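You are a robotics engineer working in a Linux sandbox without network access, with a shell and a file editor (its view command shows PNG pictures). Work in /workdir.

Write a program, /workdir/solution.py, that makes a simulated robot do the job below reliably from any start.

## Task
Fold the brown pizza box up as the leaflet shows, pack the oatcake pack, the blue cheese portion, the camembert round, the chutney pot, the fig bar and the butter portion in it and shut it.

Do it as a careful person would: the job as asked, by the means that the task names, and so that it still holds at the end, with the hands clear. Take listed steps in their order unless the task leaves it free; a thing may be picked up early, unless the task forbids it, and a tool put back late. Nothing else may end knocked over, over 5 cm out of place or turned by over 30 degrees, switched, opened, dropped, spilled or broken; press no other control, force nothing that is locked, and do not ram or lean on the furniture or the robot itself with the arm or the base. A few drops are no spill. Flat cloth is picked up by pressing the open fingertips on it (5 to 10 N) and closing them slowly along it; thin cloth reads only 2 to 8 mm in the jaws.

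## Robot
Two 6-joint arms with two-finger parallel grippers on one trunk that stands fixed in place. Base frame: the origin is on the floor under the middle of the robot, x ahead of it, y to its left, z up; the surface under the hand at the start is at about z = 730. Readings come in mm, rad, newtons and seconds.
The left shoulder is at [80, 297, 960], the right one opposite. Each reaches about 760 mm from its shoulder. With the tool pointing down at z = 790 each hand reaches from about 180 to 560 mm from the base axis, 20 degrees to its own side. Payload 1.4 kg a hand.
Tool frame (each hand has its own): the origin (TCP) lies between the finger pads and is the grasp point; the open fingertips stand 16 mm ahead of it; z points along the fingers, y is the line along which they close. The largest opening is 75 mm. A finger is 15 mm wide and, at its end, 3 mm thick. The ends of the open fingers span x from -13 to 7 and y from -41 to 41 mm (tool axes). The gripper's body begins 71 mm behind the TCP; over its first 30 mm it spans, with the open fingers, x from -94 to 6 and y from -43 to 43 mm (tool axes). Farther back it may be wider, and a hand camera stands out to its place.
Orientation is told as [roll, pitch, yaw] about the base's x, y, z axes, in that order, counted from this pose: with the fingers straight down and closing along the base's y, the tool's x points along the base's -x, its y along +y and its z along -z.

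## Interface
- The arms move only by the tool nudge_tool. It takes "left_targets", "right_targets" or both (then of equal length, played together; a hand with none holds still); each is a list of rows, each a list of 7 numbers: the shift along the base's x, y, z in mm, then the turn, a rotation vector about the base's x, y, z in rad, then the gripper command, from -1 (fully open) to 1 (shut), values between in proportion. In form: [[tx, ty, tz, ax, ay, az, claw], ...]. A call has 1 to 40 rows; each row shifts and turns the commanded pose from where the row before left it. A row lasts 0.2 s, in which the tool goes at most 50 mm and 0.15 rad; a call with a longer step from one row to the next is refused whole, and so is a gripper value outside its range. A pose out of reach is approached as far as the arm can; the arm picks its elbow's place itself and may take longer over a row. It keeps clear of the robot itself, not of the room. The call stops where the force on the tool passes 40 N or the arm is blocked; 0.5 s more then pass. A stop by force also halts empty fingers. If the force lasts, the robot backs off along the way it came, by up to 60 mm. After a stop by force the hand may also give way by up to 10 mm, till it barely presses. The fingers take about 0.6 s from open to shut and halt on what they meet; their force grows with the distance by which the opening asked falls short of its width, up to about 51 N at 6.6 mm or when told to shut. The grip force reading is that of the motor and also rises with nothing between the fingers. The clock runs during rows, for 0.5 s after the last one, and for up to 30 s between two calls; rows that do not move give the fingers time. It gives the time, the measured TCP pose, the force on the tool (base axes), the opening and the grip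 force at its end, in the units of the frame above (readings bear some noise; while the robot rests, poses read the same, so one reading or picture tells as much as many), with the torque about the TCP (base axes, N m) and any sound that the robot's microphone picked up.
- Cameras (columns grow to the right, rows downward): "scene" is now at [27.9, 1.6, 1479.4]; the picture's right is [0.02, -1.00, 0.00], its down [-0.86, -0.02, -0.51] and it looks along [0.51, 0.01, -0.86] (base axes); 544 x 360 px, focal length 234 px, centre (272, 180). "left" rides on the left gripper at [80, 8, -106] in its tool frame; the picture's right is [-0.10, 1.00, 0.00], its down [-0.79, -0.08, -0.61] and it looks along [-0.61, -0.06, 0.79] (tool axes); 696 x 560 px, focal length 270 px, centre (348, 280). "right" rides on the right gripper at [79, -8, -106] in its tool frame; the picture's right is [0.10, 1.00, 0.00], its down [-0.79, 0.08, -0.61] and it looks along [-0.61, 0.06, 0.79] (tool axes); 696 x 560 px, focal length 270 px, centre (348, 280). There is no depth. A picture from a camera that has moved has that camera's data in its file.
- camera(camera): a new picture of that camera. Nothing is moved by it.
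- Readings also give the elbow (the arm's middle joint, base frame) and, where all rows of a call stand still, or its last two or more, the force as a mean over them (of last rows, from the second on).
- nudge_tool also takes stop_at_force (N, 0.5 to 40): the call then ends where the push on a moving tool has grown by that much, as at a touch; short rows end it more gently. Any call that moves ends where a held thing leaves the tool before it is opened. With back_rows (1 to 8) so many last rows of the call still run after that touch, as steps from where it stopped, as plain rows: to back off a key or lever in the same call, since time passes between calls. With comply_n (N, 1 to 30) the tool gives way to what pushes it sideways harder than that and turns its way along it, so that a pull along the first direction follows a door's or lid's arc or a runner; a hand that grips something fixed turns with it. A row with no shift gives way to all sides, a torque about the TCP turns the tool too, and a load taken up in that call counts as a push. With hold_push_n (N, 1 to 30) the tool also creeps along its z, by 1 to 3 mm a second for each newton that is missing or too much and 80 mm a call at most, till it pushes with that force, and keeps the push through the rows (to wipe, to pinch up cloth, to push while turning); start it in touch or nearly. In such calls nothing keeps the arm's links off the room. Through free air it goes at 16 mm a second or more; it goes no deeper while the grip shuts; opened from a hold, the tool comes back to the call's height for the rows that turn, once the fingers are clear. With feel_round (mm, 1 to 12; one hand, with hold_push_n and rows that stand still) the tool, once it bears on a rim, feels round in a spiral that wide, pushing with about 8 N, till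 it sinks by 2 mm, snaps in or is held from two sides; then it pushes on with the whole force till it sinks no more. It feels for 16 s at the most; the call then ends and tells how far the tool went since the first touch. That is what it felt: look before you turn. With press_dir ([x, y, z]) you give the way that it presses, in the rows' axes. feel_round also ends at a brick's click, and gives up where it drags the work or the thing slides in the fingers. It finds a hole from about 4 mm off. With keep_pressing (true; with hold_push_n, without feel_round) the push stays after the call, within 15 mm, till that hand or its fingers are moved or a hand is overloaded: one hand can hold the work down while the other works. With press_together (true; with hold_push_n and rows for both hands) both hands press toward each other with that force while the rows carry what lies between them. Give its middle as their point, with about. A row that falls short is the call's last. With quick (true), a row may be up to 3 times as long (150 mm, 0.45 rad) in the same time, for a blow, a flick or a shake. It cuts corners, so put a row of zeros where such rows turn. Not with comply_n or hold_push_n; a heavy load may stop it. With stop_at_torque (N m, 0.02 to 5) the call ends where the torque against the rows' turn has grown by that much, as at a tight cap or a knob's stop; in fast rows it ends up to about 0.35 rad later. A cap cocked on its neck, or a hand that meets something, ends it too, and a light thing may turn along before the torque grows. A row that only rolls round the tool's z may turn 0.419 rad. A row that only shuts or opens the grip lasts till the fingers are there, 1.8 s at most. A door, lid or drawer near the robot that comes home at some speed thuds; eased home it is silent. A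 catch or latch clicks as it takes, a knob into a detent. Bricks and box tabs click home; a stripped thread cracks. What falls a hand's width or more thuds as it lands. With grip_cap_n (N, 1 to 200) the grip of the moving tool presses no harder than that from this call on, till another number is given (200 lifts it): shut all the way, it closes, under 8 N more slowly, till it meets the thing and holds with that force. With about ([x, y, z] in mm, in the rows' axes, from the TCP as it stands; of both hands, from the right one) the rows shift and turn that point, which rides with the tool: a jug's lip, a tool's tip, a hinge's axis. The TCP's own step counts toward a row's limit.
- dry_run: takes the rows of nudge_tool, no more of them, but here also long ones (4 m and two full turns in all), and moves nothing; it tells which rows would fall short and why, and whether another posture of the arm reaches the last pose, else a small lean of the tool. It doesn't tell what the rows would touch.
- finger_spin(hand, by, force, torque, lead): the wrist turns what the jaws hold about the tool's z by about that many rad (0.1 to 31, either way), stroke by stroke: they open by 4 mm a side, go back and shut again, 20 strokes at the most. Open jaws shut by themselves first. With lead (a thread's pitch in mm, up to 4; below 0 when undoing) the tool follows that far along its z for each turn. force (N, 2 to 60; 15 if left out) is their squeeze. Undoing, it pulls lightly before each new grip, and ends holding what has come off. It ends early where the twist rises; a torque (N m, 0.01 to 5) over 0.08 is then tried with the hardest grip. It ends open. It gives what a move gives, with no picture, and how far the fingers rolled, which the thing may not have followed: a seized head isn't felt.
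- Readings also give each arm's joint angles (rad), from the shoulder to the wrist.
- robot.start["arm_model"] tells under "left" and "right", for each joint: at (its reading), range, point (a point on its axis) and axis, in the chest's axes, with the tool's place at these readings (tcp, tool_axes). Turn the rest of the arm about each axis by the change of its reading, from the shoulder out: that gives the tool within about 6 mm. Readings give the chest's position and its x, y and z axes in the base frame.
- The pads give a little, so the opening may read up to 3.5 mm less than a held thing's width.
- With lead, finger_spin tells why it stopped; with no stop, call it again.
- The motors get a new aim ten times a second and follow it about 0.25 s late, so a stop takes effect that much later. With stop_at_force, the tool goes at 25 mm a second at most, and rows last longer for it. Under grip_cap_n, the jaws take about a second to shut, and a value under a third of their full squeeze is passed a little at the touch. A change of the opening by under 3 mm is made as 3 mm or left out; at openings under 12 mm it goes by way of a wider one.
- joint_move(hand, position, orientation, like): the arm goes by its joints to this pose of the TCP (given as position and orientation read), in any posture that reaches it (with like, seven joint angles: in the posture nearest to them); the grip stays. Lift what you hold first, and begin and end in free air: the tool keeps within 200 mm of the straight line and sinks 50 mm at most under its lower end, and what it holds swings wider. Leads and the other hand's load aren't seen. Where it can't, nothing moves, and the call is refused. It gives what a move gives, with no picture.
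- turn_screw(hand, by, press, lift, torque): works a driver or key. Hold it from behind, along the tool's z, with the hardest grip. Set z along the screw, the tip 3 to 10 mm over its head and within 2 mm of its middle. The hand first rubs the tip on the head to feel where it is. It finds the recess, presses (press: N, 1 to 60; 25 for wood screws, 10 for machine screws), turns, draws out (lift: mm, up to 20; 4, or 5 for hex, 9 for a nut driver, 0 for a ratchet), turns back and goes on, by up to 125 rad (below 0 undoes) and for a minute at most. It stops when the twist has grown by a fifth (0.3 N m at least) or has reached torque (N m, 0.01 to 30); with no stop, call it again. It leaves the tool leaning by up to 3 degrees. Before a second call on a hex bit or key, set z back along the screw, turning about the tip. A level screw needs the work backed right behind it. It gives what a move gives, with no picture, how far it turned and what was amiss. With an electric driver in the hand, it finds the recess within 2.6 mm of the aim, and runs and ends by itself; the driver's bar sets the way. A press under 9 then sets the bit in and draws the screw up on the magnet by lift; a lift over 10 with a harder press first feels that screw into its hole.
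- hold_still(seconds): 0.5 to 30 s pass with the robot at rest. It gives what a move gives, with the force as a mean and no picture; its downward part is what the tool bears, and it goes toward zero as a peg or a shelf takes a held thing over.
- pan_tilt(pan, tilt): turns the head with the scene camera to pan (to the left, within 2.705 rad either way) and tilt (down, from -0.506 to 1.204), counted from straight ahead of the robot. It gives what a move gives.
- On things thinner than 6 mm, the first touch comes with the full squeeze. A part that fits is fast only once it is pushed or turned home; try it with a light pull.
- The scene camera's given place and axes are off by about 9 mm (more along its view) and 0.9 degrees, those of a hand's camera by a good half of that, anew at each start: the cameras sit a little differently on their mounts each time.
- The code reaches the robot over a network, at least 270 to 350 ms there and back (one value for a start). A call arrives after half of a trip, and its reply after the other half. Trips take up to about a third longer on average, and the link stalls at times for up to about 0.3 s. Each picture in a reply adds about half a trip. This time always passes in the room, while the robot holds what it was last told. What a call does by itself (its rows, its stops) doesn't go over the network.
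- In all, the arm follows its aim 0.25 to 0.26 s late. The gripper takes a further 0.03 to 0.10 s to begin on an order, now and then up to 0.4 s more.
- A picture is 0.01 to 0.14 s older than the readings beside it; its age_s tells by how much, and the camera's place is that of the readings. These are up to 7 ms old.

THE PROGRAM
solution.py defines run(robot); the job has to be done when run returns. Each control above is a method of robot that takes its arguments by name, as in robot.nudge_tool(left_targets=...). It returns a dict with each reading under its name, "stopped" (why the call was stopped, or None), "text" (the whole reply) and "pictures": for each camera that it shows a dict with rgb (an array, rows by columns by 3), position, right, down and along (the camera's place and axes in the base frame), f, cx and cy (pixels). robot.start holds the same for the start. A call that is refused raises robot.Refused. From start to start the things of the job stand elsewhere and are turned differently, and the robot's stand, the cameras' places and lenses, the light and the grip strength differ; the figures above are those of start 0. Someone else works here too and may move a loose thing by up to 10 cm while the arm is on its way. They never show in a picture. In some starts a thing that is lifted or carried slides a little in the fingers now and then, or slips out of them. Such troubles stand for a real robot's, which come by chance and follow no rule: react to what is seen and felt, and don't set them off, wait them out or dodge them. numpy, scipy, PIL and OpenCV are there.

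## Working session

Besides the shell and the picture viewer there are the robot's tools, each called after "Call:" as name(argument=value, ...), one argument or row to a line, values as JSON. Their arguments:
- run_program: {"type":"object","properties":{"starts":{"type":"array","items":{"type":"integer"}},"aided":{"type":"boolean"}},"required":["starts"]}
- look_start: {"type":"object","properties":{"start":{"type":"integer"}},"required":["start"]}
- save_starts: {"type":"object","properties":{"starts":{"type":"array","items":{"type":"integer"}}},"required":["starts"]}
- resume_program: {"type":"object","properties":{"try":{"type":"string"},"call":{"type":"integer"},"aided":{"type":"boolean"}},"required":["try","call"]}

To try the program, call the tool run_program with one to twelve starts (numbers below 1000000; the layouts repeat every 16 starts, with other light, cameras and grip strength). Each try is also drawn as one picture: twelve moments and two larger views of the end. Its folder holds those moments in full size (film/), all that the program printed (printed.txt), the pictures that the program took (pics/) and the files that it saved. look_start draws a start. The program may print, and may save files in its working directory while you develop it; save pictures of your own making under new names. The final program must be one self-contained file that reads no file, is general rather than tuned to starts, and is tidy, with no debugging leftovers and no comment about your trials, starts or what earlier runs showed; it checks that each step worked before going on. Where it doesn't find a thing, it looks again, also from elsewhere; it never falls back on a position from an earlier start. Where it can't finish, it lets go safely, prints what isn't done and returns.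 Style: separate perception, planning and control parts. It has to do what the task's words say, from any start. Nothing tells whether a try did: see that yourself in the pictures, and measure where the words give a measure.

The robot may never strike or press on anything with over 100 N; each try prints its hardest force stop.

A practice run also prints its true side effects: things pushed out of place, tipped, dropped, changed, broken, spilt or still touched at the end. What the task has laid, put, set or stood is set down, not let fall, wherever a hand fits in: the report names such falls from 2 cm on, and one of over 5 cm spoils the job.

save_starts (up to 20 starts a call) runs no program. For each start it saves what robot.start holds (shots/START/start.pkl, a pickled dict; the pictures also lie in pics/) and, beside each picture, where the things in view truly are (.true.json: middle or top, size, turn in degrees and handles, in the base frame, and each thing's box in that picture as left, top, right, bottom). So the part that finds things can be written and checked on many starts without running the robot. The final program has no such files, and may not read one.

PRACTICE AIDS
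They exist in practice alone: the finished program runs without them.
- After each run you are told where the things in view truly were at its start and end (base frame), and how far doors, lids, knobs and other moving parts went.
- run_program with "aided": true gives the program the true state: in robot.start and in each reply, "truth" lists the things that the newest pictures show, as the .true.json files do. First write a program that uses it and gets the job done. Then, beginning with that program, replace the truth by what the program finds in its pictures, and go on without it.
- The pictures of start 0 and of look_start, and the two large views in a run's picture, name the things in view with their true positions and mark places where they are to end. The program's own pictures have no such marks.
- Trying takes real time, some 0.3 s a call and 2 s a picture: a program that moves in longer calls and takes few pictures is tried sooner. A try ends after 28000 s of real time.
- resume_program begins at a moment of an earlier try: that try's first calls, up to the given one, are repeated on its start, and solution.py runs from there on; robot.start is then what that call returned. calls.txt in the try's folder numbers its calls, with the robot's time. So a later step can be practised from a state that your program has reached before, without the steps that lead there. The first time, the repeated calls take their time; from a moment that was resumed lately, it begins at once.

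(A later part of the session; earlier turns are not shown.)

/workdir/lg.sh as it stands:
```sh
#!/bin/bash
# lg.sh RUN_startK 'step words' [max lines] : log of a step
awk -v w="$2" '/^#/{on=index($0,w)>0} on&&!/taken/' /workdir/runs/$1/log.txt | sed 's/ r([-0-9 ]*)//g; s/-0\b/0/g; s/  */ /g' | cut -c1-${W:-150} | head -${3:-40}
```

```bash
cd /workdir; cat src/d_ctl.py src/f_pack.py
```

```text
# ======================================================================================= control

FRICTION = np.array([0.0048, 0.017, 0.012, 0.013, 0.012, 0.010])    # dead band of each joint, rad
STIFFNESS = np.array([80, 80, 80, 10, 10, 10.0])                     # N m / rad
FLEX = rad([0.2, 0.03, 0.11, 0.4, 0.32, 0.3])                        # bend that the readings miss, rad / N m
HOVER, SHUT, NONE = 72.0, 75.0, np.zeros(3)


class Interrupted(Exception):
    """A move was stopped, refused or is out of reach."""


def clearance(spheres, others):
    return (norm(spheres[:, None, :3] - others[:, :3], axis=2) - spheres[:, None, 3] - others[:, 3]).min(initial=np.inf)


class Hand:
    """Turns aims for a fingertip (pose, width, push) into rows that allow for the arm's errors, sag and friction."""

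    def __init__(self, name, start):
        self.name = name
        self.arm = self.nominal = Arm(start, name)
        self.offsets, self.gains = np.zeros((2, 6))
        self.aim = SimpleNamespace(width=75.0, squeeze=0.0, finger=0, load=0.0)
        self.restart(start)
        self.adrift = False

    def true_joints(self, joints):
        return joints + self.offsets + self.gains * (joints - self.arm.home)

    def nominal_joints(self, q):
        return (q - self.offsets + self.gains * self.arm.home) / (1 + self.gains)

    def calibrate(self, arm, offsets, gains):
        joints = self.nominal_joints(self.aim.q)
        self.arm, self.offsets, self.gains = arm, offsets, gains
        self.aim.q = self.true_joints(joints)
        self.sent = copy.copy(self.aim)

    def read(self, reply):
        self.read_pose = (np.array(reply[self.name + '_position']),
                          Rotation.from_euler('xyz', reply[self.name + '_orientation']).as_matrix() @ DOWN_POSE)
        self.read_joints = self.nominal.follow(*self.read_pose, np.array(reply[self.name + '_joint angles'])[JOINTS], -0.1)[0]
        self.bent_joints = self.read_joints + FLEX * (self.arm.gravity(self.read_joints) - self.aim.torque)
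        self.width, self.grip = reply[self.name + '_gripper_width'], reply[self.name + '_gripper_force']

    def restart(self, reply):
        """Aim at where the arm is, as the robot does after a stop."""
        aim = self.aim
        aim.torque, aim.lead, aim.force, aim.moment = np.zeros(6), np.zeros(6), NONE, NONE
        self.read(reply)
        aim.q, aim.plain, aim.pose = self.q, self.read_joints, self.read_pose
        self.rows, self.sent, self.adrift = [], copy.copy(aim), True

    def cancel(self):
        self.rows, self.aim = [], copy.copy(self.sent)

    @property
    def q(self):
        return self.true_joints(self.bent_joints)

    def tip(self, finger=0):
        """Where the fingertip is, and the tool's orientation."""
        p, R = self.arm.pose(self.q)
        return p + R @ tip_offset(finger, self.width), R

    def aimed_tip(self, finger=0):
        p, R = self.arm.pose(self.aim.q)
        return p + R @ tip_offset(finger, self.aim.width), R

    def spheres(self):
        return self.arm.spheres(self.aim.q, self.aim.width)

    def holds(self, least, most):
        return least <= self.width <= most

    def joints_for(self, point, R, finger=0, width=0.0):
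        """Joint angles that put the fingertip there, clear of their limits and of the trunk, or None."""
        q = self.arm.solve(point - R @ tip_offset(finger, width), R)
        if q is None:
            return None
        joints, (x, _, z, radius) = self.nominal_joints(q), self.arm.spheres(q, width)[12:].T
        free = np.minimum(joints - self.arm.low, self.arm.high - joints).min() > 0.03
        trunk = np.hypot(np.maximum(x - 135, 0), np.maximum(abs(z - 845) - 45, 0)) - radius
        return q if free and trunk.min() > 15 else None

    def reaches(self, point, R, finger=0, width=0.0):
        return self.joints_for(point, R, finger, width) is not None

    def bearing(self, point):
        return deg(np.arctan2(*(point - self.arm.points[0])[1::-1]))

    def leaned(self, point, R):
        """The orientation nearest to R, leaning to or from the shoulder, in which the point is reached."""
        axis = cross(point - self.arm.points[0], UP)
        for lean in sorted(range(-45, 70, 3), key=abs):
            if self.reaches(point, turn(axis, lean) @ R):
                return turn(axis, lean) @ R
        raise Interrupted('out of reach')

    def claw(self):
        return float(np.clip(1 - 2 * (self.aim.width - self.aim.squeeze) / 75, -1, 1))

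    def add_row(self, q, lead=1.0):
        aim = self.aim
        p, R, points, axes = self.arm.chain(q)
        aim.torque = cross(axes, p + R @ tip_offset(aim.load, aim.width) - points) @ aim.force / 1000 + axes @ aim.moment
        plain = self.nominal_joints(q) - FLEX * self.arm.gravity(q) + aim.torque * (FLEX + 1 / STIFFNESS)
        aim.lead = np.clip(aim.lead + 4 * (plain - aim.plain), -FRICTION * lead, FRICTION * lead)
        pose = self.nominal.pose(np.clip(plain + aim.lead, self.arm.low + 0.01, self.arm.high - 0.01))
        step = np.r_[pose[0] - aim.pose[0], turn_between(aim.pose[1], pose[1])]
        count = int(max(norm(step[:3]) / 49, norm(step[3:]) / 0.148)) + 1
        self.rows += [[*map(float, step / count), self.claw()]] * count
        aim.q, aim.plain, aim.pose = q, plain, pose

    def rest(self, count):
        self.rows += [[0.0] * 6 + [self.claw()]] * count

    def go(self, point=None, R=None, width=None, squeeze=0.0, finger=None, force=NONE, moment=NONE, load=None,
           speed=120.0, swing=0.55):
        """Move the fingertip straight to a point, where it pushes with `force` and twists with `moment`.

        What is left out stays, but for the push. `load` shares the push between the fingers (-1 to 1)."""
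        aim, old = self.aim, copy.copy(self.aim)
        aim.finger = aim.finger if finger is None else finger
        start, facing = self.aimed_tip(aim.finger)
        point, rotation = start if point is None else point, NONE if R is None else turn_between(facing, R)
        width, aim.squeeze = (aim.width, aim.squeeze) if width is None else (width, squeeze)
        ends = {'width': width, 'force': force, 'moment': moment, 'load': aim.finger if load is None else load}
        count = int(max(max(norm(point - start), abs(width - old.width)) / speed / 0.2, norm(rotation) / swing / 0.2,
                        norm(force - old.force) / 4)) + 1
        for share in np.arange(1, count + 1) / count:
            for key, end in ends.items():
                setattr(aim, key, getattr(old, key) + (end - getattr(old, key)) * share)
            R = spin(rotation * share) @ facing
            q, short = self.arm.follow(start + (point - start) * share - R @ tip_offset(aim.finger, aim.width), R, aim.q)
            if short > 15:
                raise Interrupted('out of reach')
            self.add_row(q)

    def route(self, target, height):
        """Joint angles on the way to `target`: up to the height if need be, across, and down."""
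        (start, _), end = self.aimed_tip(), self.arm.pose(target)
        end = end[0] + end[1] @ tip_offset(0, 0)
        corners = [start, np.r_[start[:2], max(start[2], TABLE + height)], np.r_[end[:2], max(end[2], TABLE + height)], end]
        postures, path = [self.aim.q, self.aim.q, target, target], []
        for a, b, qa, qb in zip(corners, corners[1:], postures, postures[1:]):
            swing = max(norm(turn_between(self.arm.pose(qa)[1], self.arm.pose(qb)[1])), 0.8 * abs(qb - qa).max())
            count = int(np.ceil(max(norm(b - a) / 45, swing / 0.14) - 0.05))
            for share in np.arange(1, count + 1) / max(count, 1):
                q = qa + (qb - qa) * share
                R = self.arm.pose(q)[1]
                path.append(self.arm.follow(a + (b - a) * share - R @ tip_offset(0, 0), R, q, 0.04)[0])
        return path + [target]

    def travel(self, point, R, width, finger, obstacles):
        """Go through free air, as low as the obstacles (spheres) allow."""
        target = self.joints_for(point, R, finger, 0 if width is None else width)
        if target is None:
            raise Interrupted('out of reach')
        aim, ends, routes = self.aim, [self.aim.q, target], []
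        wanted = min([12] + [clearance(self.arm.spheres(q, aim.width), obstacles) - 2 for q in ends])
        for height in (HOVER, 130, 200, 270, 330):
            path = self.route(target, height)
            routes.append((min(wanted, *(clearance(self.arm.spheres(q, aim.width), obstacles) for q in path)), -height, path))
            if routes[-1][0] == wanted:
                break
        aim.force, aim.moment, aim.finger = NONE, NONE, finger
        for q in max(routes, key=lambda r: r[:2])[2]:
            if width is not None and self.aimed_tip()[0][2] > TABLE + HOVER - 15:
                aim.width, aim.squeeze = width, 0.0
            self.add_row(q)
        if width is not None:
            aim.width, aim.squeeze = width, 0.0
        self.rest(2)


class Body:
    """Both hands, and the calls to the robot."""

    def __init__(self, robot):
        self.robot = robot
        self.hands = self.left, self.right = Hand('left', robot.start), Hand('right', robot.start)
        self.reply, self.heard = robot.start, ''

    def other(self, hand):
        return self.left if hand is self.right else self.right

    def take(self, reply):
        self.reply = reply
        self.heard += str(reply.get('heard', ''))
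        for hand in self.hands:
            hand.read(reply)

    def fell_short(self, hand):
        """How far the last call fell short of the hand's rows, in mm."""
        notes = ' '.join(str(note) for key, note in self.reply.items() if key.startswith(hand.name + ' hand out of reach'))
        hand.adrift |= bool(notes)
        return max([max(float(mm), 150 * float(angle)) for mm, angle in re.findall(r'([\d.]+) mm and ([\d.]+) rad', notes)], default=0)

    def play(self, cap=None, slack=9):
        """Send the rows that the hands have gathered; `cap` limits their grip from here on."""
        moving = [hand for hand in self.hands if hand.rows]
        count = max([len(hand.rows) for hand in moving], default=0)
        for hand in moving:
            hand.rest(count - len(hand.rows))
        for first in range(0, count, 40):
            call = {hand.name + '_targets': hand.rows[first:first + 40] for hand in moving}
            try:
                self.take(self.robot.nudge_tool(**call, **({} if cap is None else {'grip_cap_n': cap})))
            except self.robot.Refused as refusal:
                raise Interrupted(str(refusal))
            lost = self.hands if self.reply['stopped'] else [hand for hand in moving if self.fell_short(hand) > slack]
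            if lost:
                for hand in {*lost, *moving}:
                    hand.restart(self.reply)
                raise Interrupted(self.reply['stopped'] or 'fell short')
        for hand in moving:
            hand.rows, hand.sent = [], copy.copy(hand.aim)

    def wait(self, seconds):
        self.play()
        self.take(self.robot.hold_still(seconds=seconds))

    def settle(self, hand, cap=None):
        """Play the rows, then take out what the joints' friction has left of the way."""
        self.play(cap)
        for _ in range(2):
            if norm((hand.tip()[0] - hand.aimed_tip()[0])[:2]) < 2.5:
                break
            hand.aim.lead = hand.aim.lead + hand.aim.q - hand.q
            hand.add_row(hand.aim.q, lead=1.8)
            hand.rest(1)
            self.play()

    def regain(self, hand):
        """In free air: make the robot's commanded pose known again after a stop."""
        position, R = hand.aim.pose
        angles = Rotation.from_matrix(R @ DOWN_POSE).as_euler('xyz')
        try:
            self.take(self.robot.joint_move(hand=hand.name, position=position.tolist(), orientation=angles.tolist(),
                                            like=list(self.reply[hand.name + '_joint angles'])))
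            hand.adrift = False
        except self.robot.Refused:
            hand.adrift = True

    def withdraw(self, hand):
        """Let go, draw the fingers out along themselves and rise."""
        for step in range(4):
            point, R = hand.tip()
            if step and point[2] > TABLE + HOVER - 12:
                break
            try:
                if step == 0:
                    hand.go(point, R, hand.width, finger=0)
                    hand.go(width=min(hand.width + 25, 75))
                    hand.rest(2)
                    point = point - 30 * R[:, 2]
                    hand.go(point, hand.leaned(point, R), speed=70)
                hand.go(width=75)
                hand.rest(1)
                point = point + UP * max(TABLE + HOVER + 5 - point[2], 10)
                hand.go(point, hand.leaned(point, R))
                hand.rest(1)
                self.play(cap=200)
            except Interrupted:
                hand.cancel()
        if hand.adrift:
            self.regain(hand)

    def shoot(self, hand, picture=None):
        self.play()
        other = self.other(hand)
        picture = picture or self.robot.camera(camera=hand.name)['pictures'][hand.name]
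        return Shot(picture, hand.name, hand.nominal, hand.read_joints, hand.bent_joints, hand.width,
                    other.arm.spheres(other.q, other.width))


def finger_outline(width):
    """Points on the outside of the fingers, the gripper's body and its camera, in the tool frame."""
    zs = np.linspace(-65, 16, 12)
    lows, thicks = (np.interp(zs, [-65, -45, -15, 0, 16], v) for v in ([-94, -55, -30, -18, -6], [30, 20, 8, 5, 3]))
    points = [(x, s * (width / 2 + y), z) for z, low, thick in zip(zs, lows, thicks) for x, y in ((low, 2), (7, thick)) for s in (-1, 1)]
    return np.array(points + [(x, y, z) for x, z in ((-94, -71), (10, -71), (106, -104)) for y in (-50, 0, 50)])


class Grasp:
    """A way to take a food: the hand, whether the jaws span its length, and how far the fingers slant."""

    def __init__(self, food, hand, lengthwise, pitch):
        self.food, self.hand, self.lengthwise, self.pitch = food, hand, lengthwise, pitch
        self.span = food.length if lengthwise else food.width

    def poses(self, place, floor):
        """Fingertip poses that hold the food at a place, each with its cost."""
        hand, centre = self.hand, np.r_[place[:2], floor + self.food.height / 2]
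        bearing = hand.bearing(centre)
        headings = bearing + np.array([0, -30, 30, -60, 60]) if self.food.round else place[2] + 90 * self.lengthwise + np.array([0, 180])
        for heading in headings:
            for lean in (0, 5, 10, 15):
                R = turn(turn(UP, bearing) @ EY, -lean) @ turn(UP, heading) @ turn(EY, -self.pitch) @ DOWN_POSE
                low = 1 + 7 * abs(R[2, 0]) + self.span / 2 * abs(R[2, 1])
                tip = np.r_[place[:2], floor + low] + (15 * R[2, 0] + 3) * unit(R[:, 0] * [1, 1, 0])
                if hand.reaches(tip, R) and hand.reaches(np.r_[tip[:2], TABLE + HOVER], R):
                    yield lean ** 2 / 20 + abs((heading - bearing + 180) % 360 - 180) / 90, tip, R
                    break

    def pick(self):
        return min(self.poses(self.food.place, self.food.floor), key=lambda p: p[0], default=(np.inf,))

    def put(self, frame, slot):
        options = []
        for cost, tip, R in self.poses(np.r_[frame.at(*slot, 0)[:2], frame.place[2] + 90], TABLE + CARD):
            x, y, z = frame.local(tip + (finger_outline(self.span + 9) - tip_offset(0, 0)) @ R.T).T
            inside = np.minimum(92.5 - abs(x), np.minimum(89 - y, y + 94))
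            room = min(inside[(z < 54) & (inside > -25)].min(), ((z + 1.4 * (y + 99)) / 1.7)[y < -99].min(initial=99))
            options.append((cost + max(5 - room, 0) ** 2 / 12, tip, R))
        return min(options, key=lambda p: p[0], default=(np.inf,))


class Packer:
    """Moves the foods from the tray into the box."""

    SLOTS = [(51, -39), (0, -39), (51, 33), (-51, -39), (0, 33), (-51, 33)]

    def __init__(self, bench):
        self.bench, self.body = bench, bench.body
        self.packed = []

    def grasps(self, food):
        for hand in self.body.hands:
            for lengthwise in (True,) if food.round else (True, False):
                for pitch in (5, 15, 25, 33, 41, 50):
                    grasp = Grasp(food, hand, lengthwise, pitch)
                    cost = grasp.pick()[0] + abs(pitch - 15) / 15 + (not lengthwise) + 2 * (hand is self.bench.right)
                    if cost < np.inf:
                        yield cost, grasp

    def plan(self, loose):
        """Share the free slots out among the loose foods; gives (grasp, slot) pairs, the farthest slot first."""
        frame = self.bench.frame
        taken = np.array([frame.local(np.r_[food.place[:2], TABLE])[:2] for food in self.packed] + [(999, 999)])
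        free = sorted(self.SLOTS, key=lambda slot: -norm((taken - slot) / (51, 72), axis=1).min())[:len(loose)]
        table = []
        for food in loose:
            grasps = sorted(self.grasps(food), key=lambda g: g[0])
            table.append([])
            for slot in free:
                best = (1e3, None)
                for cost, grasp in grasps:
                    if cost < best[0]:
                        best = min(best, (cost + grasp.put(frame, slot)[0], grasp), key=lambda g: g[0])
                table[-1].append(best)
        pairs = zip(*linear_sum_assignment([[cost for cost, _ in row] for row in table]))
        return sorted([(table[i][k][1], free[k]) for i, k in pairs if table[i][k][1]], key=lambda p: self.SLOTS.index(p[1]))

    def sight(self, hand, food, reach):
        """Measure a food's place anew from where the hand is."""
        return not self.bench.seek_foods(self.bench.food_shot(hand), [food], spots_around(food.place, reach, 4), 0.44)

    def take(self, grasp):
        bench, hand, food = self.bench, grasp.hand, grasp.food
        bench.park(self.body.other(hand))
        for _ in range(3):
            before, pose = food.place.copy(), grasp.pick()[1:]
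            if not pose:
                raise Interrupted('out of reach')
            bench.travel(hand, np.r_[pose[0][:2], TABLE + HOVER], pose[1], 75)
            if not self.sight(hand, food, 16):
                food.place = None
                raise Interrupted('food not where expected')
            if norm(food.place[:2] - before[:2]) < 12:
                break
        pose = grasp.pick()[1:]
        if not pose:
            raise Interrupted('out of reach')
        tip, R = pose
        hand.go(tip + 28 * UP, R, min(grasp.span + 19, 75), speed=90)
        hand.rest(1)
        self.body.settle(hand, cap=200)
        hand.go(tip, speed=40)
        hand.go(force=-1.5 * UP)
        hand.rest(1)
        hand.go(width=grasp.span, squeeze=SHUT)
        hand.rest(9)
        self.body.play(cap=5)
        if not hand.holds(grasp.span - 6, grasp.span + 6):
            raise Interrupted('missed the food')
        hand.aim.width = hand.width

    def stow(self, grasp, slot):
        bench, hand, food = self.bench, grasp.hand, grasp.food
        for last in (False, False, True):
            try:
                _, tip, R = grasp.put(bench.frame, slot)
                bench.travel(hand, np.r_[tip[:2], TABLE + HOVER], R)
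                bench.look(hand)
                tip, R = grasp.put(bench.frame, slot)[1:] or (tip, R)
                hand.go(tip + 30 * UP, R, speed=70)
                hand.rest(1)
                self.body.settle(hand)
                hand.go(tip, speed=35)
                hand.go(force=-2 * UP)
                hand.rest(2)
                self.body.play()
                break
            except Interrupted:
                hand.cancel()
                if last or not hand.holds(grasp.span - 6, grasp.span + 6):
                    raise
        bench.let_go(hand, hand.width + 10)
        food.place, food.floor = np.r_[bench.frame.at(*slot, 0)[:2], bench.frame.place[2] + 90], TABLE + CARD
        self.packed.append(food)

    def take_stock(self):
        """See from above which foods lie in the box."""
        bench, missing = self.bench, self.bench.foods
        bench.park(bench.right)
        for spot, heading in (((-20, 30, 130), -45), ((10, 60, 110), -90), ((-20, 0, 110), -10)):
            if missing is bench.foods or any(food in self.packed for food in missing):
                shot = bench.inspect(bench.left, spot, heading)
                spots = [bench.frame.at(*spot, 0)[:2] for spot in spots_around((0, 0), 76, 4)]
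                for food in missing:
                    food.floor = TABLE + CARD
                missing = bench.seek_foods(shot, missing, np.array(spots), 0.48)
        self.packed = [food for food in bench.foods if food not in missing]
        return missing

    def pack(self):
        loose = self.take_stock()
        if not loose:
            return True
        lost = self.bench.scout(loose)
        for grasp, slot in self.plan([food for food in loose if food not in lost]):
            self.take(grasp)
            self.stow(grasp, slot)


def job(bench, folder, packer):
    """The steps in their order: what each one does, its method, and how often it may be tried."""
    return [('find the things', bench.survey, 3), ('fold the near side up', folder.near_side, 16),
            ('fold the far side up', folder.far_side, 14), ('turn the near ears in', folder.near_ears, 6),
            ('lift the front strip', folder.front_edge, 8), ('turn the far ears in', folder.far_ears, 6),
            ('roll the front wall', folder.front_wall, 4),
            ('fold the flap', folder.flap, 12), ('fold the near wing', folder.near_wing, 14),
            ('fold the far wing', folder.far_wing, 14), ('raise the back wall', folder.back_wall, 5),
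            ('pack the foods', packer.pack, 10), ('shut the lid', folder.shut, 3)]


def work(bench, steps):
    for index, (_, step, tries) in enumerate(steps):
        if not bench.persist(step, tries):
            print('Not done:', '; '.join(name for name, *_ in steps[index:]))
            break
    else:
        print('The box is folded, packed and shut.')
    bench.persist(bench.stand_clear, 3)


def run(robot):
    bench = Bench(robot)
    work(bench, job(bench, Folder(bench), Packer(bench)))
```

```bash
cd /workdir; cat dev.py x1.py; cat mb.sh mk.sh fk.sh sm.sh
```

```text
# ------------------------------------------------------------------ development harness (not part of the program)
import os, pickle, time, functools, traceback
TN={'right side':'near side','left side':'far side','right front ear':'near front ear','left front ear':'far front ear','right back ear':'near back ear','left back ear':'far back ear','front wall':'front','wall top':'rim','inner wall':'inner','back wall':'back','lid':'lid','lid flap':'flap','right lid wing':'near wing','left lid wing':'far wing'}
SH={n:''.join(w[0] for w in n.split()).upper() if ' ' in n else n for n in NAMES}
ints=lambda v:' '.join(f'{x:.0f}' for x in v)
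class Dev:
    def __init__(s,robot):
        s.robot=robot; s.start=robot.start; s.Refused=robot.Refused; s.n=0; s.t=0; s.A={n:0. for n in NAMES}; s.shown=dict(s.A); s.box=None; s.live=set(); s.tilt=0; s.T={}; s.f=open('log.txt','w'); s.shots=[]; s.points={}; s.bench=None; s.note(robot.start); s.fits=[]
    def log(s,*a): print(*a,file=s.f,flush=True)
    def note(s,r):
        s.t=r.get('time_s',s.t)
        if r.get('truth'): s.live={TN.get(t['name'].replace('brown pizza box ','')) for t in r['truth']}
        for t in r.get('truth') or []:
            n=t['name'].replace('brown pizza box ',''); s.T[t['name']]=t
            if n in TN: s.A[TN[n]]=t['now']
            if t['name']=='brown pizza box': s.box=np.r_[t['centre'][:2],t['yaw']%360-180]; s.tilt=t['tilt']
    def truth(s):
        if s.box is None: return ''
        ch=[n for n in NAMES if abs(s.A[n]-s.shown[n])>1.9]; s.shown.update({n:s.A[n] for n in ch})
        return '| '+' '.join(f'{SH[n]}={s.A[n]:.0f}' for n in ch)+f' [{ints(s.box)}{" t%d"%s.tilt if s.tilt else ""}]'
    def __getattr__(s,k):
        def call(**kw):
            s.n+=1
            try: r=getattr(s.robot,k)(**kw)
            except s.Refused as e: s.log('  REFUSED',k,e); raise
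            s.note(r); s.last=(k,kw)
            if r.get('stopped'): s.log('  STOP',s.n,r['stopped'][:130])
            for key,v in r.items():
                if key not in('stopped','text','time_s','chest position','chest axes','head pan, tilt','truth','pictures','arm_model','taken') and not key.startswith(('left_','right_')) and 'joints allow' not in key and not key.startswith('stop'): s.log('  EXTRA',s.n,key,str(v)[:110])
            return r
        return call
def felt(h):
    p,R,P,A=h.arm.chain(h.q); J=cross(A,h.tip(h.aim.finger)[0]-P)/1000; w=1/(FRICTION*STIFFNESS)
    return np.linalg.lstsq(J*w[:,None],STIFFNESS*(h.aim.plain+h.aim.lead*.5-h.read_joints)*w,rcond=None)[0]
def wrap(cls,name,before=None,after=None):
    f=getattr(cls,name)
    @functools.wraps(f)
    def g(self,*a,**k):
        if before: before(self,*a,**k)
        try: r=f(self,*a,**k)
        except Interrupted as e:
            if not hasattr(e,'said'): e.said=1; D.log('  INTERRUPTED',name,str(e)[:60],[f'{t.name}:{t.lineno}' for t in traceback.extract_tb(e.__traceback__) if t.name!='g'][-4:])
            raise
        if after: after(self,r,*a,**k)
        return r
    setattr(cls,name,g)
def on_take(b,r,reply):
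    k,kw=D.last; F=D.bench.frame; out=[]
    for h in b.hands:
        if h.name+'_targets' in kw or k=='hold_still' and h.aim.squeeze:
            (t,R),(g,Rg)=h.tip(h.aim.finger),h.aimed_tip(h.aim.finger)
            out.append(f"{h.name[0].upper()}({ints(F.local(t))}) e({ints((t-g)@F.R)}) r({ints(deg(turn_between(Rg,R))@F.R)}) f({ints(felt(h)@F.R)}) w{h.width:.0f} g{h.grip:.0f}")
    D.log(f'  {D.n} {D.t:.0f}s',*out,D.truth())
def on_shoot(b,shot,hand,*a):
    B=D.bench.belief; d={k:v for k,v in shot.__dict__.items() if k in('name','joints','mount','mount_axes','width','other_spheres')}
    d.update(n=D.n,pic={k:v for k,v in shot.picture.items() if k!='rgb'},mean=B.mean.copy(),cov=B.cov.astype('f4'),doubts=dict(D.bench.doubts),box=D.box,A=dict(D.A),read=hand.read_joints,foods={f.name:D.T.get(f.name) for f in D.bench.foods}); D.shots.append(d)
def on_accept(B,ok,score,mean,cov,found):
    e='' if D.box is None else f'err({ints(mean[B.PLACE]-D.box)}) '+' '.join(f'{SH[n]}{a-D.A[n]:+.0f}' for n,a in zip(NAMES,mean[B.ANGLES]) if abs(a-D.A[n])>3.5 and n in D.live and n not in riders(D.bench.doubts))
    D.shots[-1].update(after=mean.copy(),ok=ok,score=score,found=found)
    D.log(f'  {D.n} look{len(D.shots)-1} {D.shots[-1]["name"][0]} {"ok" if ok else "REJECT"} {found:.2f}/{score:.0f} ({ints(mean[B.PLACE])})',e,D.truth())
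def on_seek(f,r,shot,camera,spots):
    t=D.T.get(f.name); e='' if t is None or r[0] is None else ints(np.r_[r[0][:2]-t['centre'][:2],0 if f.round else (r[0][2]-t['yaw'])%180-90])
    D.log(f'    {f.name[:7]} {r[1]:.2f} at({"" if r[0] is None else ints(r[0])}) err({e})')
def snapshot():
    b=D.bench; keep=lambda o,skip:{k:v for k,v in o.__dict__.items() if k not in skip}
    return pickle.dumps(dict(belief=(b.belief.mean,b.belief.cov),checks=b.belief.mount_checks,hands=[keep(h,('arm','nominal')) for h in b.body.hands],foods=[(f.place,f.floor) for f in b.foods],site=b.site and b.site.__dict__,bench=keep(b,('body','left','right','belief','foods','site','persist')),
        folder=keep(D.folder,('bench','body','belief','left','right')),packed=[f.name for f in D.packer.packed],dev=(D.A,D.box,D.T)))
def restore(S):
    b=D.bench; S=pickle.loads(S); b.belief.mean,b.belief.cov=S['belief']; b.belief.mount_checks=S.get('checks',b.belief.mount_checks); b.__dict__.update(S['bench']); D.folder.__dict__.update(S['folder']); D.A,D.box,D.T=S['dev']
    for h,d in zip(b.body.hands,S['hands']): h.__dict__.update(d)
    b.calibrate()
    for f,(p,z) in zip(b.foods,S['foods']): f.place,f.floor=p,z
    D.packer.packed=[f for f in b.foods if f.name in S['packed']]
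    if S['site']: b.site=Site(*S['site']['args']); b.site.args=S['site']['args']
def dev_run(robot,only=None,limit=1100,once=None,resume=None,patch=None,go_on=(),tries={}):
    global D
    D=Dev(robot); bench=D.bench=Bench(D); folder=D.folder=Folder(bench); packer=D.packer=Packer(bench); steps=job(bench,folder,packer)
    wrap(Body,'take',after=on_take); wrap(Body,'shoot',after=on_shoot); wrap(Belief,'accept',after=on_accept); wrap(Food,'seek',after=on_seek)
    wrap(Site,'__init__',after=lambda s,r,*a:(setattr(s,'args',a),D.log(' site',ints(a))))
    fmt=lambda a:getattr(a,'name',None) or (f'{a.food.name[:7]} {a.hand.name} L{a.lengthwise:d} p{a.pitch}' if isinstance(a,Grasp) else f'({ints(a)})' if isinstance(a,(np.ndarray,tuple)) else f'{a:.0f}' if isinstance(a,float) else str(a) if isinstance(a,(str,int)) else '')
    for cls,names in((Folder,'lift roll_up bend_over pin turn_ear sweep seat_tabs hold_front'),(Bench,'drag carry grip_side search free_hands'),(Packer,'take stow take_stock'),(Body,'withdraw regain')):
        for n in names.split(): wrap(cls,n,before=lambda s,*a,n=n,**k:D.log(' >',n,*map(fmt,a if n!='sweep' else ())))
    wrap(Folder,'measure',after=lambda s,r,n:D.log(f' = {n} {r:.0f} (true {D.A[n]:.0f}) over {s.overfolds[n]:d}'))
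    if patch: patch(D)
    def staged(name,step):
        def g(self=None):
            if not any(h.rows for h in bench.body.hands): D.points[D.n]=(name,snapshot())
            if D.t>limit: raise TimeoutError
            D.log(f'# {name} n={D.n} t={D.t:.0f} cpu={time.process_time():.0f}')
            try: return step()
            except Interrupted as e:
                if not hasattr(e,'said'): D.log('  INTERRUPTED',str(e)[:60],[f'{t.name}:{t.lineno}' for t in traceback.extract_tb(e.__traceback__) if t.name!='g'][-4:])
                raise
        g.title=name; return g
    if resume:
        D.n=resume[1]; D.points={k:v for k,v in pickle.load(open(f'/workdir/runs/{resume[0]}/points.pkl','rb')).items() if k<=D.n}; name,S=D.points[D.n]; restore(S)
        steps=steps[[s[0] for s in steps].index(name):]
    if once: steps=[(n,f,1 if any(w in n for w in once) else k) for n,f,k in steps]
    steps=[(n,f,([v for w,v in tries.items() if w in n]+[k])[0]) for n,f,k in steps]
    if go_on:
        per=bench.persist
        def persist(step,k):
            ok=per(step,k)
            if not ok: D.log('  FAILED',getattr(step,'title',''))
            if not ok and any(w in getattr(step,'title','') for w in go_on): return per(bench.stand_clear,2)
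            return ok
        bench.persist=persist
    if only: steps=[s for s in steps if any(w in s[0] for w in only)]
    try: work(bench,[(n,staged(n,f),k) for n,f,k in steps])
    except Exception: D.log(traceback.format_exc()); print(traceback.format_exc()[-400:])
    finally:
        D.log(f'# END n={D.n} t={D.t:.0f}',' '.join(f'{SH[n]}={a:.0f}' for n,a in D.A.items())); pickle.dump(D.shots,open('shots.pkl','wb')); pickle.dump(D.points,open('points.pkl','wb'))
def this_start():
    import re; m=re.search(r'start(\d+)',os.getcwd()); return int(m.group(1)) if m else 0
def batch(robot):
    dev_run(robot,limit=1450,tries={'roll':3,'shut':2,'raise':4})
#!/bin/bash
# mb.sh : dev build that runs batch() of x1.py
cd /workdir; (cat src/*.py dev.py x1.py; echo "def run(robot): batch(robot)") > solution.py
#!/bin/bash
# mk.sh 'args of dev_run' [extra files]  |  mk.sh final
cd /workdir
if [ "$1" == final ]; then cat src/*.py > solution.py; else (cat src/*.py dev.py $2; printf "def run(robot): dev_run(robot,$1)\n") > solution.py; fi
#!/bin/bash
cd /workdir; echo "$@" | tr ' ' '\n' | xargs -P2 -I{} sh -c 'OMP_NUM_THREADS=1 python3 fake2.py {} >/tmp/fk{}.out 2>&1'
for i in "$@"; do echo "== $i $(tail -c 200 /tmp/fk$i.out | tr '\n' ' ') $(tail -1 /tmp/fake/start$i/log.txt | cut -c1-24)"; awk '/^#/{s=$0} /^ >/{o=$0} /!!|INTERR/{k=s o $1 $2; sub(/ n=.*cpu=[0-9]*/,"",k); if(!(k in seen)){seen[k]=1; t=s; sub(/ n=.*/,"",t); print t,o,$0}}' /tmp/fake/start$i/log.txt | cut -c1-190 | head -${N:-8}; done
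#!/bin/bash
# sm.sh RUN_startK : condensed story
awk '/^#/{s=$0; sub(/ n=.*/,"",s); if(s!=p){printf "\n%s @%s:",s,$(NF-2); p=s}} /^ =/{printf " =%s/%s",$(NF-4),$(NF-2)} /^ >/{if($2!~/free_hands|regain|withdraw|sweep/)printf " %s",$2} /STOP/{printf " [STOP%s %s]",$2,substr($0,index($0,"):")+3,22)} /REJECT/{printf " [REJ%s %s]",$1,$5} /INTERRUPTED/&&!/stopped/{printf " [INT %s]",substr($0,15,70)} /EXTRA/&&!/taken/{printf " [%s]",substr($0,9,60)} /Error/{print}' /workdir/runs/$1/log.txt | sed 's/)//g' | cut -c1-${W:-600}
```

```bash
cd /workdir; for s in 64 67; do echo "=== $s"; W=170 ./lg.sh 061_start$s roll 200 | awk '/> sweep/{c++} c>=1' | head -48; done
```

```text
=== 64
 > sweep
 168 500s L(-5 174 9) e(0 4 1) f(0 -5 -2) w0 g40 | front=4 rim=10 inner=29 [408 -175 1]
 169 501s L(2 149 27) e(7 6 5) f(0 -7 1) w0 g40 | front=26 inner=21 [410 -177 0]
 170 503s L(2 120 52) e(7 -6 16) f(-1 -5 0) w0 g39 | front=68 rim=6 inner=19 [410 -177 -1]
 171 504s L(2 98 56) e(7 -4 16) f(0 -7 -5) w0 g40 | front=91 [410 -178 -1]
 > sweep
 172 506s L(1 92 69) e(6 -8 11) f(-1 -3 1) w24 g0 | [412 -181 -2]
 173 508s L(-1 86 76) e(4 -6 8) f(-1 -4 -2) w41 g0 | inner=22 [412 -180 -2]
 174 510s L(-2 78 77) e(3 -2 5) f(-1 -6 -3) w50 g0 | rim=12 inner=30 [412 -180 -2]
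 175 511s L(-2 71 71) e(3 -1 5) f(0 -6 -3) w53 g0 | rim=19 inner=41 [412 -180 -2]
 176 513s L(0 84 68) e(5 -5 5) f(-1 -1 -4) w24 g1 | rim=13 inner=30 NFE=93 FFE=93 [412 -182 -3]
 177 514s L(1 80 64) e(6 -6 9) f(0 -7 -14) w24 g6 | rim=20 inner=41 [412 -182 -3]
 178 516s L(0 76 59) e(5 -8 12) f(0 -7 -19) w25 g9 | rim=35 inner=45 [412 -182 -3]
 STOP 179 stopped in row 4 (left hand): the held thing left the tool; the commanded pose is now the measured one
 179 518s L(-1 70 29) e(4 -11 -9) f(-1 1 -10) w26 g18 | rim=97 inner=57 NFE=90 FFE=90 [412 -182 -3]
 INTERRUPTED sweep stopped in row 4 (left hand): the held thing left the tool; ['sweep:1585', 'play:930']
 > free_hands
 > withdraw left
 180 522s L(-14 100 70) e(-5 2 -7) f(0 1 2) w75 g0 | front=52 rim=50 inner=27 [411 -181 -2]
 > regain left
 181 524s | [411 -181 -2]
 > withdraw right
 182 528s R(-96 -57 76) e(-2 1 -1) f(0 -1 4) w75 g0 | NS=85 [411 -181 -2]
 > regain right
 183 529s | [411 -181 -2]
 184 533s L(-99 547 199) e(-3 1 -1) f(0 0 1) w75 g0 | [411 -181 -2]
# roll the front wall n=184 t=533 cpu=13
 185 536s R(-32 -20 81) e(-2 0 -1) f(0 0 1) w60 g0 | [411 -181 -2]
 186 look36 r ok 0.84/72 (407 -184 -2) err(-4 -3 0) NS+4 | [411 -181 -2]
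 > grip_side far side -10 6
 187 541s R(94 -11 28) e(0 -1 5) f(1 0 -1) w3 g51 | FS=92 [410 -182 -2]
 188 543s R(95 -10 75) e(1 0 -1) f(-1 0 3) w30 g0 | FS=88 [410 -182 -2]
 189 545s R(-31 -19 82) e(-1 1 0) f(0 0 -1) w60 g0 | [410 -182 -2]
 190 look37 r ok 0.79/60 (406 -183 -2) err(-4 -1 0) NS+4 | [410 -182 -2]
 > grip_side near side -45 0 22
 191 550s R(-98 -47 23) e(-4 -2 0) f(1 1 -1) w2 g51 | NS=91 [407 -180 -2]
 192 553s L(-7 225 68) e(-2 0 -4) f(0 1 2) w0 g38 R(-95 -46 23) e(-1 -1 0) f(-1 4 -19) w2 g51 | [404 -175 0]
 193 look38 r ok 0.93/51 (398 -175 -1) err(-6 0 -1) | [404 -175 0]
 194 look39 l REJECT 0.47/-7 (398 -175 -1) err(-6 0 -1) | [404 -175 0]
 > free_hands
 > withdraw left
 195 560s L(-13 242 97) e(-2 0 -3) f(-1 2 3) w75 g0 | [404 -175 0]
 > withdraw right
 196 564s R(-92 -61 78) e(0 -1 1) f(0 0 3) w75 g0 | NS=85 [399 -175 0]
 197 567s L(-107 542 198) e(-4 -1 -2) f(0 1 3) w75 g0 | [399 -175 0]
 > search
 198 572s R(-19 -95 256) e(-2 0 1) f(0 0 0) w60 g0 | [399 -175 0]
 199 look40 r ok 0.81/135 (397 -177 -1) err(-2 -2 -1) NS+5 | [399 -175 0]
=== 67
 > sweep
 160 469s L(-7 174 9) e(-2 4 1) f(0 -5 -2) w0 g41 | front=4 rim=9 inner=28 [405 -160 1]
 161 470s L(0 148 27) e(5 5 5) f(0 -7 1) w0 g41 | front=27 inner=21 [406 -162 0]
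 162 472s L(1 122 50) e(6 -4 14) f(-1 -5 -1) w0 g41 | front=64 rim=7 [406 -162 0]
 163 474s L(1 96 55) e(6 -6 15) f(0 -6 -5) w0 g41 | front=91 [406 -162 0]
 > sweep
 164 475s L(2 92 69) e(7 -8 11) f(-1 -3 0) w24 g0 | [407 -164 -1]
 165 477s L(-1 84 78) e(4 -8 10) f(-1 -3 -2) w42 g0 | [407 -164 -1]
 166 478s L(-2 77 77) e(3 -3 5) f(0 -6 -2) w50 g0 | rim=12 inner=29 [407 -164 -1]
 167 480s L(-2 70 72) e(3 -2 6) f(0 -6 -3) w53 g0 | rim=18 inner=40 [407 -164 -1]
 168 481s L(0 84 68) e(5 -5 5) f(-1 -1 -3) w23 g2 | rim=12 inner=28 NFE=93 FFE=93 [407 -166 -1]
 169 483s L(0 79 63) e(5 -7 8) f(0 -6 -13) w24 g5 | rim=20 inner=39 [407 -166 -1]
 170 484s L(-1 76 59) e(4 -8 12) f(0 -7 -19) w25 g9 | rim=35 inner=44 [407 -166 -1]
 STOP 171 stopped in row 4 (left hand): the held thing left the tool; the commanded pose is now the measured one
 171 486s L(1 72 44) e(6 -9 6) f(0 -3 -17) w23 g6 | rim=95 [407 -166 -1]
 INTERRUPTED sweep stopped in row 4 (left hand): the held thing left the tool; ['sweep:1585', 'play:930']
 > free_hands
 > withdraw left
 172 490s L(-10 101 69) e(-3 3 -8) f(0 1 3) w75 g0 | front=52 rim=48 inner=22 NFE=90 FFE=89 [407 -166 -1]
 > regain left
 173 491s | [407 -166 -1]
 > withdraw right
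 174 496s R(-97 -57 77) e(-2 0 0) f(0 0 3) w75 g0 | NS=82 [408 -166 -1]
 > regain right
 175 497s | [408 -166 -1]
 176 500s L(-94 534 199) e(-3 1 -1) f(0 0 2) w75 g0 | [408 -166 -1]
# roll the front wall n=176 t=500 cpu=12
 177 503s R(-32 -19 82) e(-2 1 0) f(0 0 0) w60 g0 | [408 -166 -1]
 178 look35 r ok 0.79/61 (403 -167 -1) err(-5 -1 0) NS+8 | [408 -166 -1]
 > grip_side far side -10 6
 179 508s R(94 -9 28) e(0 1 5) f(1 0 -1) w3 g53 | FS=92 [409 -167 -1]
 180 510s R(95 -9 74) e(1 1 -2) f(-1 0 2) w30 g0 | FS=88 [409 -167 -1]
 181 512s R(-30 -20 80) e(0 0 -2) f(0 0 1) w60 g0 | [409 -167 -1]
 182 look36 r ok 0.79/60 (404 -167 0) err(-5 0 1) NS+8 | [409 -167 -1]
 > grip_side near side -45 0 22
 183 517s R(-96 -47 23) e(-2 -2 0) f(0 1 -1) w2 g52 | NS=90 [407 -165 0]
 184 520s L(-7 225 69) e(-2 0 -3) f(0 0 1) w0 g40 R(-93 -48 23) e(1 -3 0) f(-1 4 -19) w2 g53 | [407 -164 0]
 185 look37 r ok 0.92/53 (402 -164 0) err(-5 0 0) | [407 -164 0]
 186 look38 l REJECT 0.49/-4 (402 -165 0) err(-5 -2 0) | [407 -163 0]
 > free_hands
 > withdraw left
 187 526s L(-15 245 98) e(-2 0 -3) f(0 1 2) w75 g0 | [407 -163 0]
 > withdraw right
 188 530s R(-94 -60 78) e(0 -1 1) f(0 0 1) w74 g0 | NS=82 [405 -162 0]
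 189 534s L(-106 534 198) e(-2 0 -2) f(0 0 2) w75 g0 | [405 -162 0]
 > search
 190 538s R(-23 -107 255) e(-2 -1 0) f(0 0 1) w60 g0 | [405 -162 0]
 191 look39 r ok 0.86/155 (398 -164 0) err(-7 -2 0) NS+6 | [405 -162 0]
```

```bash
cd /workdir; for s in 71 72; do echo "=== $s"; W=120 ./lg.sh 061_start$s roll 200 | grep -B2 -A1 -m1 STOP; done; for s in 66 70 73 77; do echo "=== $s"; W=150 ./lg.sh 061_start$s roll 200 | awk '/> sweep/{c++} c>=1' | head -17; done
```

```text
=== 71
 158 445s L(-1 78 56) e(4 -6 9) f(0 -6 -19) w24 g9 | rim=40 inner=40 [440 -140 -3]
 159 447s L(-2 75 34) e(3 -6 -4) f(-1 -2 -14) w23 g5 | rim=98 inner=46 NFE=93 FFE=92 [440 -140 -3]
 STOP 160 stopped in row 6 (left hand): the held thing left the tool; the commanded pose is now the measured one
 160 450s L(-4 71 19) e(1 -7 -3) f(0 -1 -7) w23 g3 | inner=57 [440 -140 -3]
=== 72
 151 440s L(1 81 64) e(6 -5 9) f(0 -6 -13) w24 g5 | rim=24 inner=39 [412 -184 -3]
 152 442s L(1 77 58) e(6 -7 11) f(0 -7 -19) w25 g8 | rim=42 inner=42 [412 -184 -3]
 STOP 153 stopped in row 4 (left hand): the held thing left the tool; the commanded pose is now the measured one
 153 444s L(4 73 46) e(9 -8 8) f(0 -4 -17) w24 g3 | rim=95 inner=35 NFE=90 FFE=90 [412 -184 -3]
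=== 66
 > sweep
 149 457s L(-5 173 9) e(0 3 1) f(0 -4 -1) w0 g40 | front=5 rim=9 inner=31 FFE=88 [446 -129 0]
 150 459s L(3 153 24) e(8 10 2) f(0 -7 2) w0 g41 | front=23 inner=25 [448 -132 -2]
 151 460s L(3 123 48) e(8 -3 12) f(-1 -5 0) w0 g41 | front=64 rim=5 inner=20 [448 -132 -2]
 152 462s L(3 99 54) e(8 -3 14) f(0 -6 -4) w0 g41 | front=91 FFE=91 [448 -132 -2]
 > sweep
 153 464s L(1 93 69) e(6 -7 11) f(-1 -3 0) w24 g0 | [449 -133 -2]
 154 465s L(-3 83 76) e(2 -9 8) f(-1 -2 -1) w42 g0 | rim=8 inner=26 [449 -133 -2]
 155 467s L(-3 76 76) e(2 -4 4) f(-1 -4 -2) w50 g0 | rim=11 inner=32 [449 -133 -2]
 156 468s L(-3 69 71) e(2 -3 5) f(0 -5 -3) w53 g2 | rim=16 inner=43 [449 -133 -2]
 157 470s L(0 85 65) e(5 -4 2) f(-1 -1 -3) w23 g1 | rim=12 inner=32 NFE=94 FFE=94 [448 -135 -3]
 158 471s L(1 83 62) e(6 -3 7) f(-1 -7 -14) w24 g6 | rim=17 inner=42 [448 -135 -3]
 159 472s L(2 80 58) e(7 -4 11) f(0 -8 -20) w24 g9 | rim=24 inner=62 [448 -135 -3]
 160 474s L(0 76 32) e(5 -5 -6) f(-1 -1 -12) w24 g6 | inner=128 NFE=90 FFE=90 [448 -135 -3]
 161 476s L(-18 85 -3) e(-13 7 -25) f(1 -2 -4) w24 g4 | inner=131 [448 -135 -3]
 > seat_tabs
 162 478s L(2 68 19) e(7 -10 -3) f(-1 0 1) w24 g4 | [448 -135 -3]
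=== 70
 > sweep
 162 482s L(-6 173 12) e(-1 3 4) f(1 -4 -1) w0 g44 | front=5 rim=9 inner=31 [441 -242 0]
 163 483s L(1 148 32) e(6 5 10) f(0 -6 1) w0 g43 | front=32 inner=24 [442 -244 -1]
 164 485s L(-3 114 58) e(2 -12 22) f(0 -2 1) w0 g43 | front=74 rim=7 inner=21 [442 -244 -1]
 165 486s L(-3 98 56) e(2 -4 16) f(1 -7 -4) w0 g43 | front=91 [442 -244 -1]
 166 488s R(-92 -47 25) e(-1 0 1) f(0 5 -2) w2 g56 | [442 -244 -1]
 167 490s L(2 93 58) e(7 -9 18) f(0 -4 -4) w0 g43 R(-93 -48 24) e(-2 -1 0) f(0 3 -17) w2 g56 | [445 -154 -3]
 168 look36 r ok 0.78/33 (440 -152 -2) err(-5 2 1) FFE-5 | [445 -154 -3]
 > sweep
 169 493s L(-2 91 77) e(3 -9 19) f(-1 -2 0) w24 g0 | [445 -154 -3]
 170 494s L(-4 82 85) e(1 -10 17) f(0 -3 -1) w42 g0 | inner=26 [445 -154 -3]
 171 496s L(-5 73 84) e(0 -7 12) f(0 -4 -3) w50 g2 | rim=11 inner=32 [445 -153 -3]
 172 497s L(-4 72 74) e(1 0 8) f(1 -7 -4) w51 g3 | rim=15 inner=42 [445 -154 -3]
 173 499s L(-1 87 66) e(4 -2 3) f(-1 -3 -4) w23 g1 | rim=13 inner=34 NFE=94 FFE=94 [445 -156 -4]
 174 500s L(0 84 63) e(5 -2 8) f(0 -8 -14) w24 g6 | rim=17 inner=42 [445 -156 -4]
 175 502s L(0 80 56) e(5 -4 9) f(0 -7 -19) w24 g9 | rim=24 inner=70 [445 -156 -4]
 176 503s L(-2 77 29) e(3 -4 -9) f(-1 -1 -11) w24 g5 | rim=22 inner=131 NFE=90 FFE=90 [445 -156 -4]
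=== 73
 > sweep
 163 474s L(-4 172 12) e(1 2 4) f(0 -4 -1) w0 g44 | front=5 rim=10 inner=32 [403 -281 0]
 164 476s L(0 150 28) e(5 7 6) f(0 -7 1) w0 g43 | front=28 rim=9 inner=22 [404 -283 -1]
 165 477s L(0 119 55) e(5 -7 19) f(-1 -4 0) w0 g44 | front=70 [403 -284 -1 t1]
 166 479s L(1 99 57) e(6 -3 17) f(0 -7 -4) w0 g44 | front=91 NFE=94 FFE=94 [403 -284 -1]
 167 480s R(-95 -49 21) e(-1 -1 -2) f(0 5 -2) w2 g57 | [403 -284 -1]
 168 483s L(3 93 58) e(8 -9 18) f(-1 -4 -4) w0 g44 R(-97 -52 21) e(-3 -4 -2) f(0 4 -22) w2 g57 | [402 -196 -3]
 169 look35 r ok 0.87/30 (400 -196 -3) err(-2 0 0) NFE-4 FFE-6 | [402 -196 -3]
 > sweep
 170 485s L(0 91 79) e(5 -9 21) f(-1 -3 0) w24 g0 | NFE=90 FFE=90 [402 -196 -4]
 171 487s L(-3 82 86) e(2 -10 18) f(-1 -3 -2) w42 g0 | inner=26 [402 -196 -3]
 172 488s L(-4 75 85) e(1 -5 13) f(0 -5 -3) w50 g1 | rim=12 inner=33 [402 -196 -3]
 173 489s L(-3 73 75) e(2 1 9) f(1 -8 -4) w50 g3 | rim=16 inner=42 [402 -196 -3]
 174 491s L(-1 87 68) e(4 -2 5) f(-1 -3 -3) w24 g1 | rim=14 inner=34 NFE=93 FFE=93 [402 -199 -4]
 175 492s L(0 83 66) e(5 -3 11) f(0 -8 -14) w25 g7 | rim=18 inner=44 [402 -199 -4]
 176 494s L(0 81 49) e(5 -3 2) f(0 -5 -15) w23 g6 | rim=25 inner=109 [402 -199 -4]
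 177 496s L(-1 77 34) e(4 -4 -4) f(-1 -2 -13) w23 g6 | rim=22 inner=128 NFE=90 FFE=90 [402 -199 -4]
=== 77
 > sweep
 196 572s L(-6 171 10) e(-1 1 2) f(1 -4 -1) w0 g42 | front=5 rim=7 inner=36 [406 -164 2]
 197 574s L(3 155 22) e(8 12 0) f(0 -9 2) w0 g41 | front=17 inner=32 [408 -167 0]
 198 576s L(4 125 50) e(9 -1 14) f(-1 -7 -2) w0 g41 | front=61 rim=4 inner=24 [408 -169 -1]
 199 577s L(4 98 57) e(9 -4 17) f(0 -7 -5) w0 g42 | front=91 NFE=93 FFE=93 [408 -169 -1]
 > sweep
 200 579s L(3 92 70) e(8 -8 12) f(-1 -3 0) w24 g0 | NFE=90 FFE=90 [409 -170 -1]
 201 580s L(1 84 77) e(6 -8 9) f(-1 -3 -1) w42 g0 | rim=6 inner=29 [409 -170 -1]
 202 582s L(-1 76 78) e(4 -4 6) f(-1 -4 -2) w50 g0 | rim=10 inner=37 [409 -170 -1]
 203 583s L(-1 68 72) e(4 -4 6) f(0 -5 -3) w53 g2 | rim=15 inner=50 [409 -170 -1]
 204 585s L(1 85 67) e(6 -4 4) f(-1 -1 -3) w23 g2 | rim=10 inner=42 NFE=93 FFE=93 [409 -171 -2]
 205 586s L(2 82 63) e(7 -4 8) f(0 -7 -14) w24 g5 | rim=16 inner=56 [409 -171 -2]
 206 588s L(2 79 51) e(7 -5 4) f(0 -6 -17) w24 g6 | rim=47 inner=83 [409 -171 -2]
 207 590s L(2 75 40) e(7 -6 2) f(-1 -3 -15) w24 g7 | rim=68 inner=80 NFE=90 [409 -171 -2]
 208 592s L(1 71 14) e(6 -7 -8) f(-1 0 -4) w23 g2 | front=88 rim=78 inner=85 FFE=90 [409 -171 -2]
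 > seat_tabs
 209 594s L(-2 93 12) e(3 -3 0) f(0 0 2) w9 g47 | rim=70 inner=110 [408 -167 0]
```

```bash
cd /workdir; grep -h "STOP" runs/06[01]_*/log.txt | sed 's/STOP [0-9]* stopped in row [0-9]* //' | cut -c1-70 | sed 's/[0-9.]\+/N/g' | sort | uniq -c
```

```text
      2   (left hand): the arm was blocked (hand on something outside); the co
      5   (left hand): the arm was blocked; the commanded pose is now the meas
      2   (left hand): the force on the tool passed its limit at N N (the rea
      9   (left hand): the held thing left the tool; the commanded pose is now
     25   (right hand): the arm was blocked (hand on something outside); the c
      5   (right hand): the arm was blocked; the commanded pose is now the mea
      9   (right hand): the force on the tool passed its limit at N N (the re
      7   (right hand): the held thing left the tool; the commanded pose is no
```

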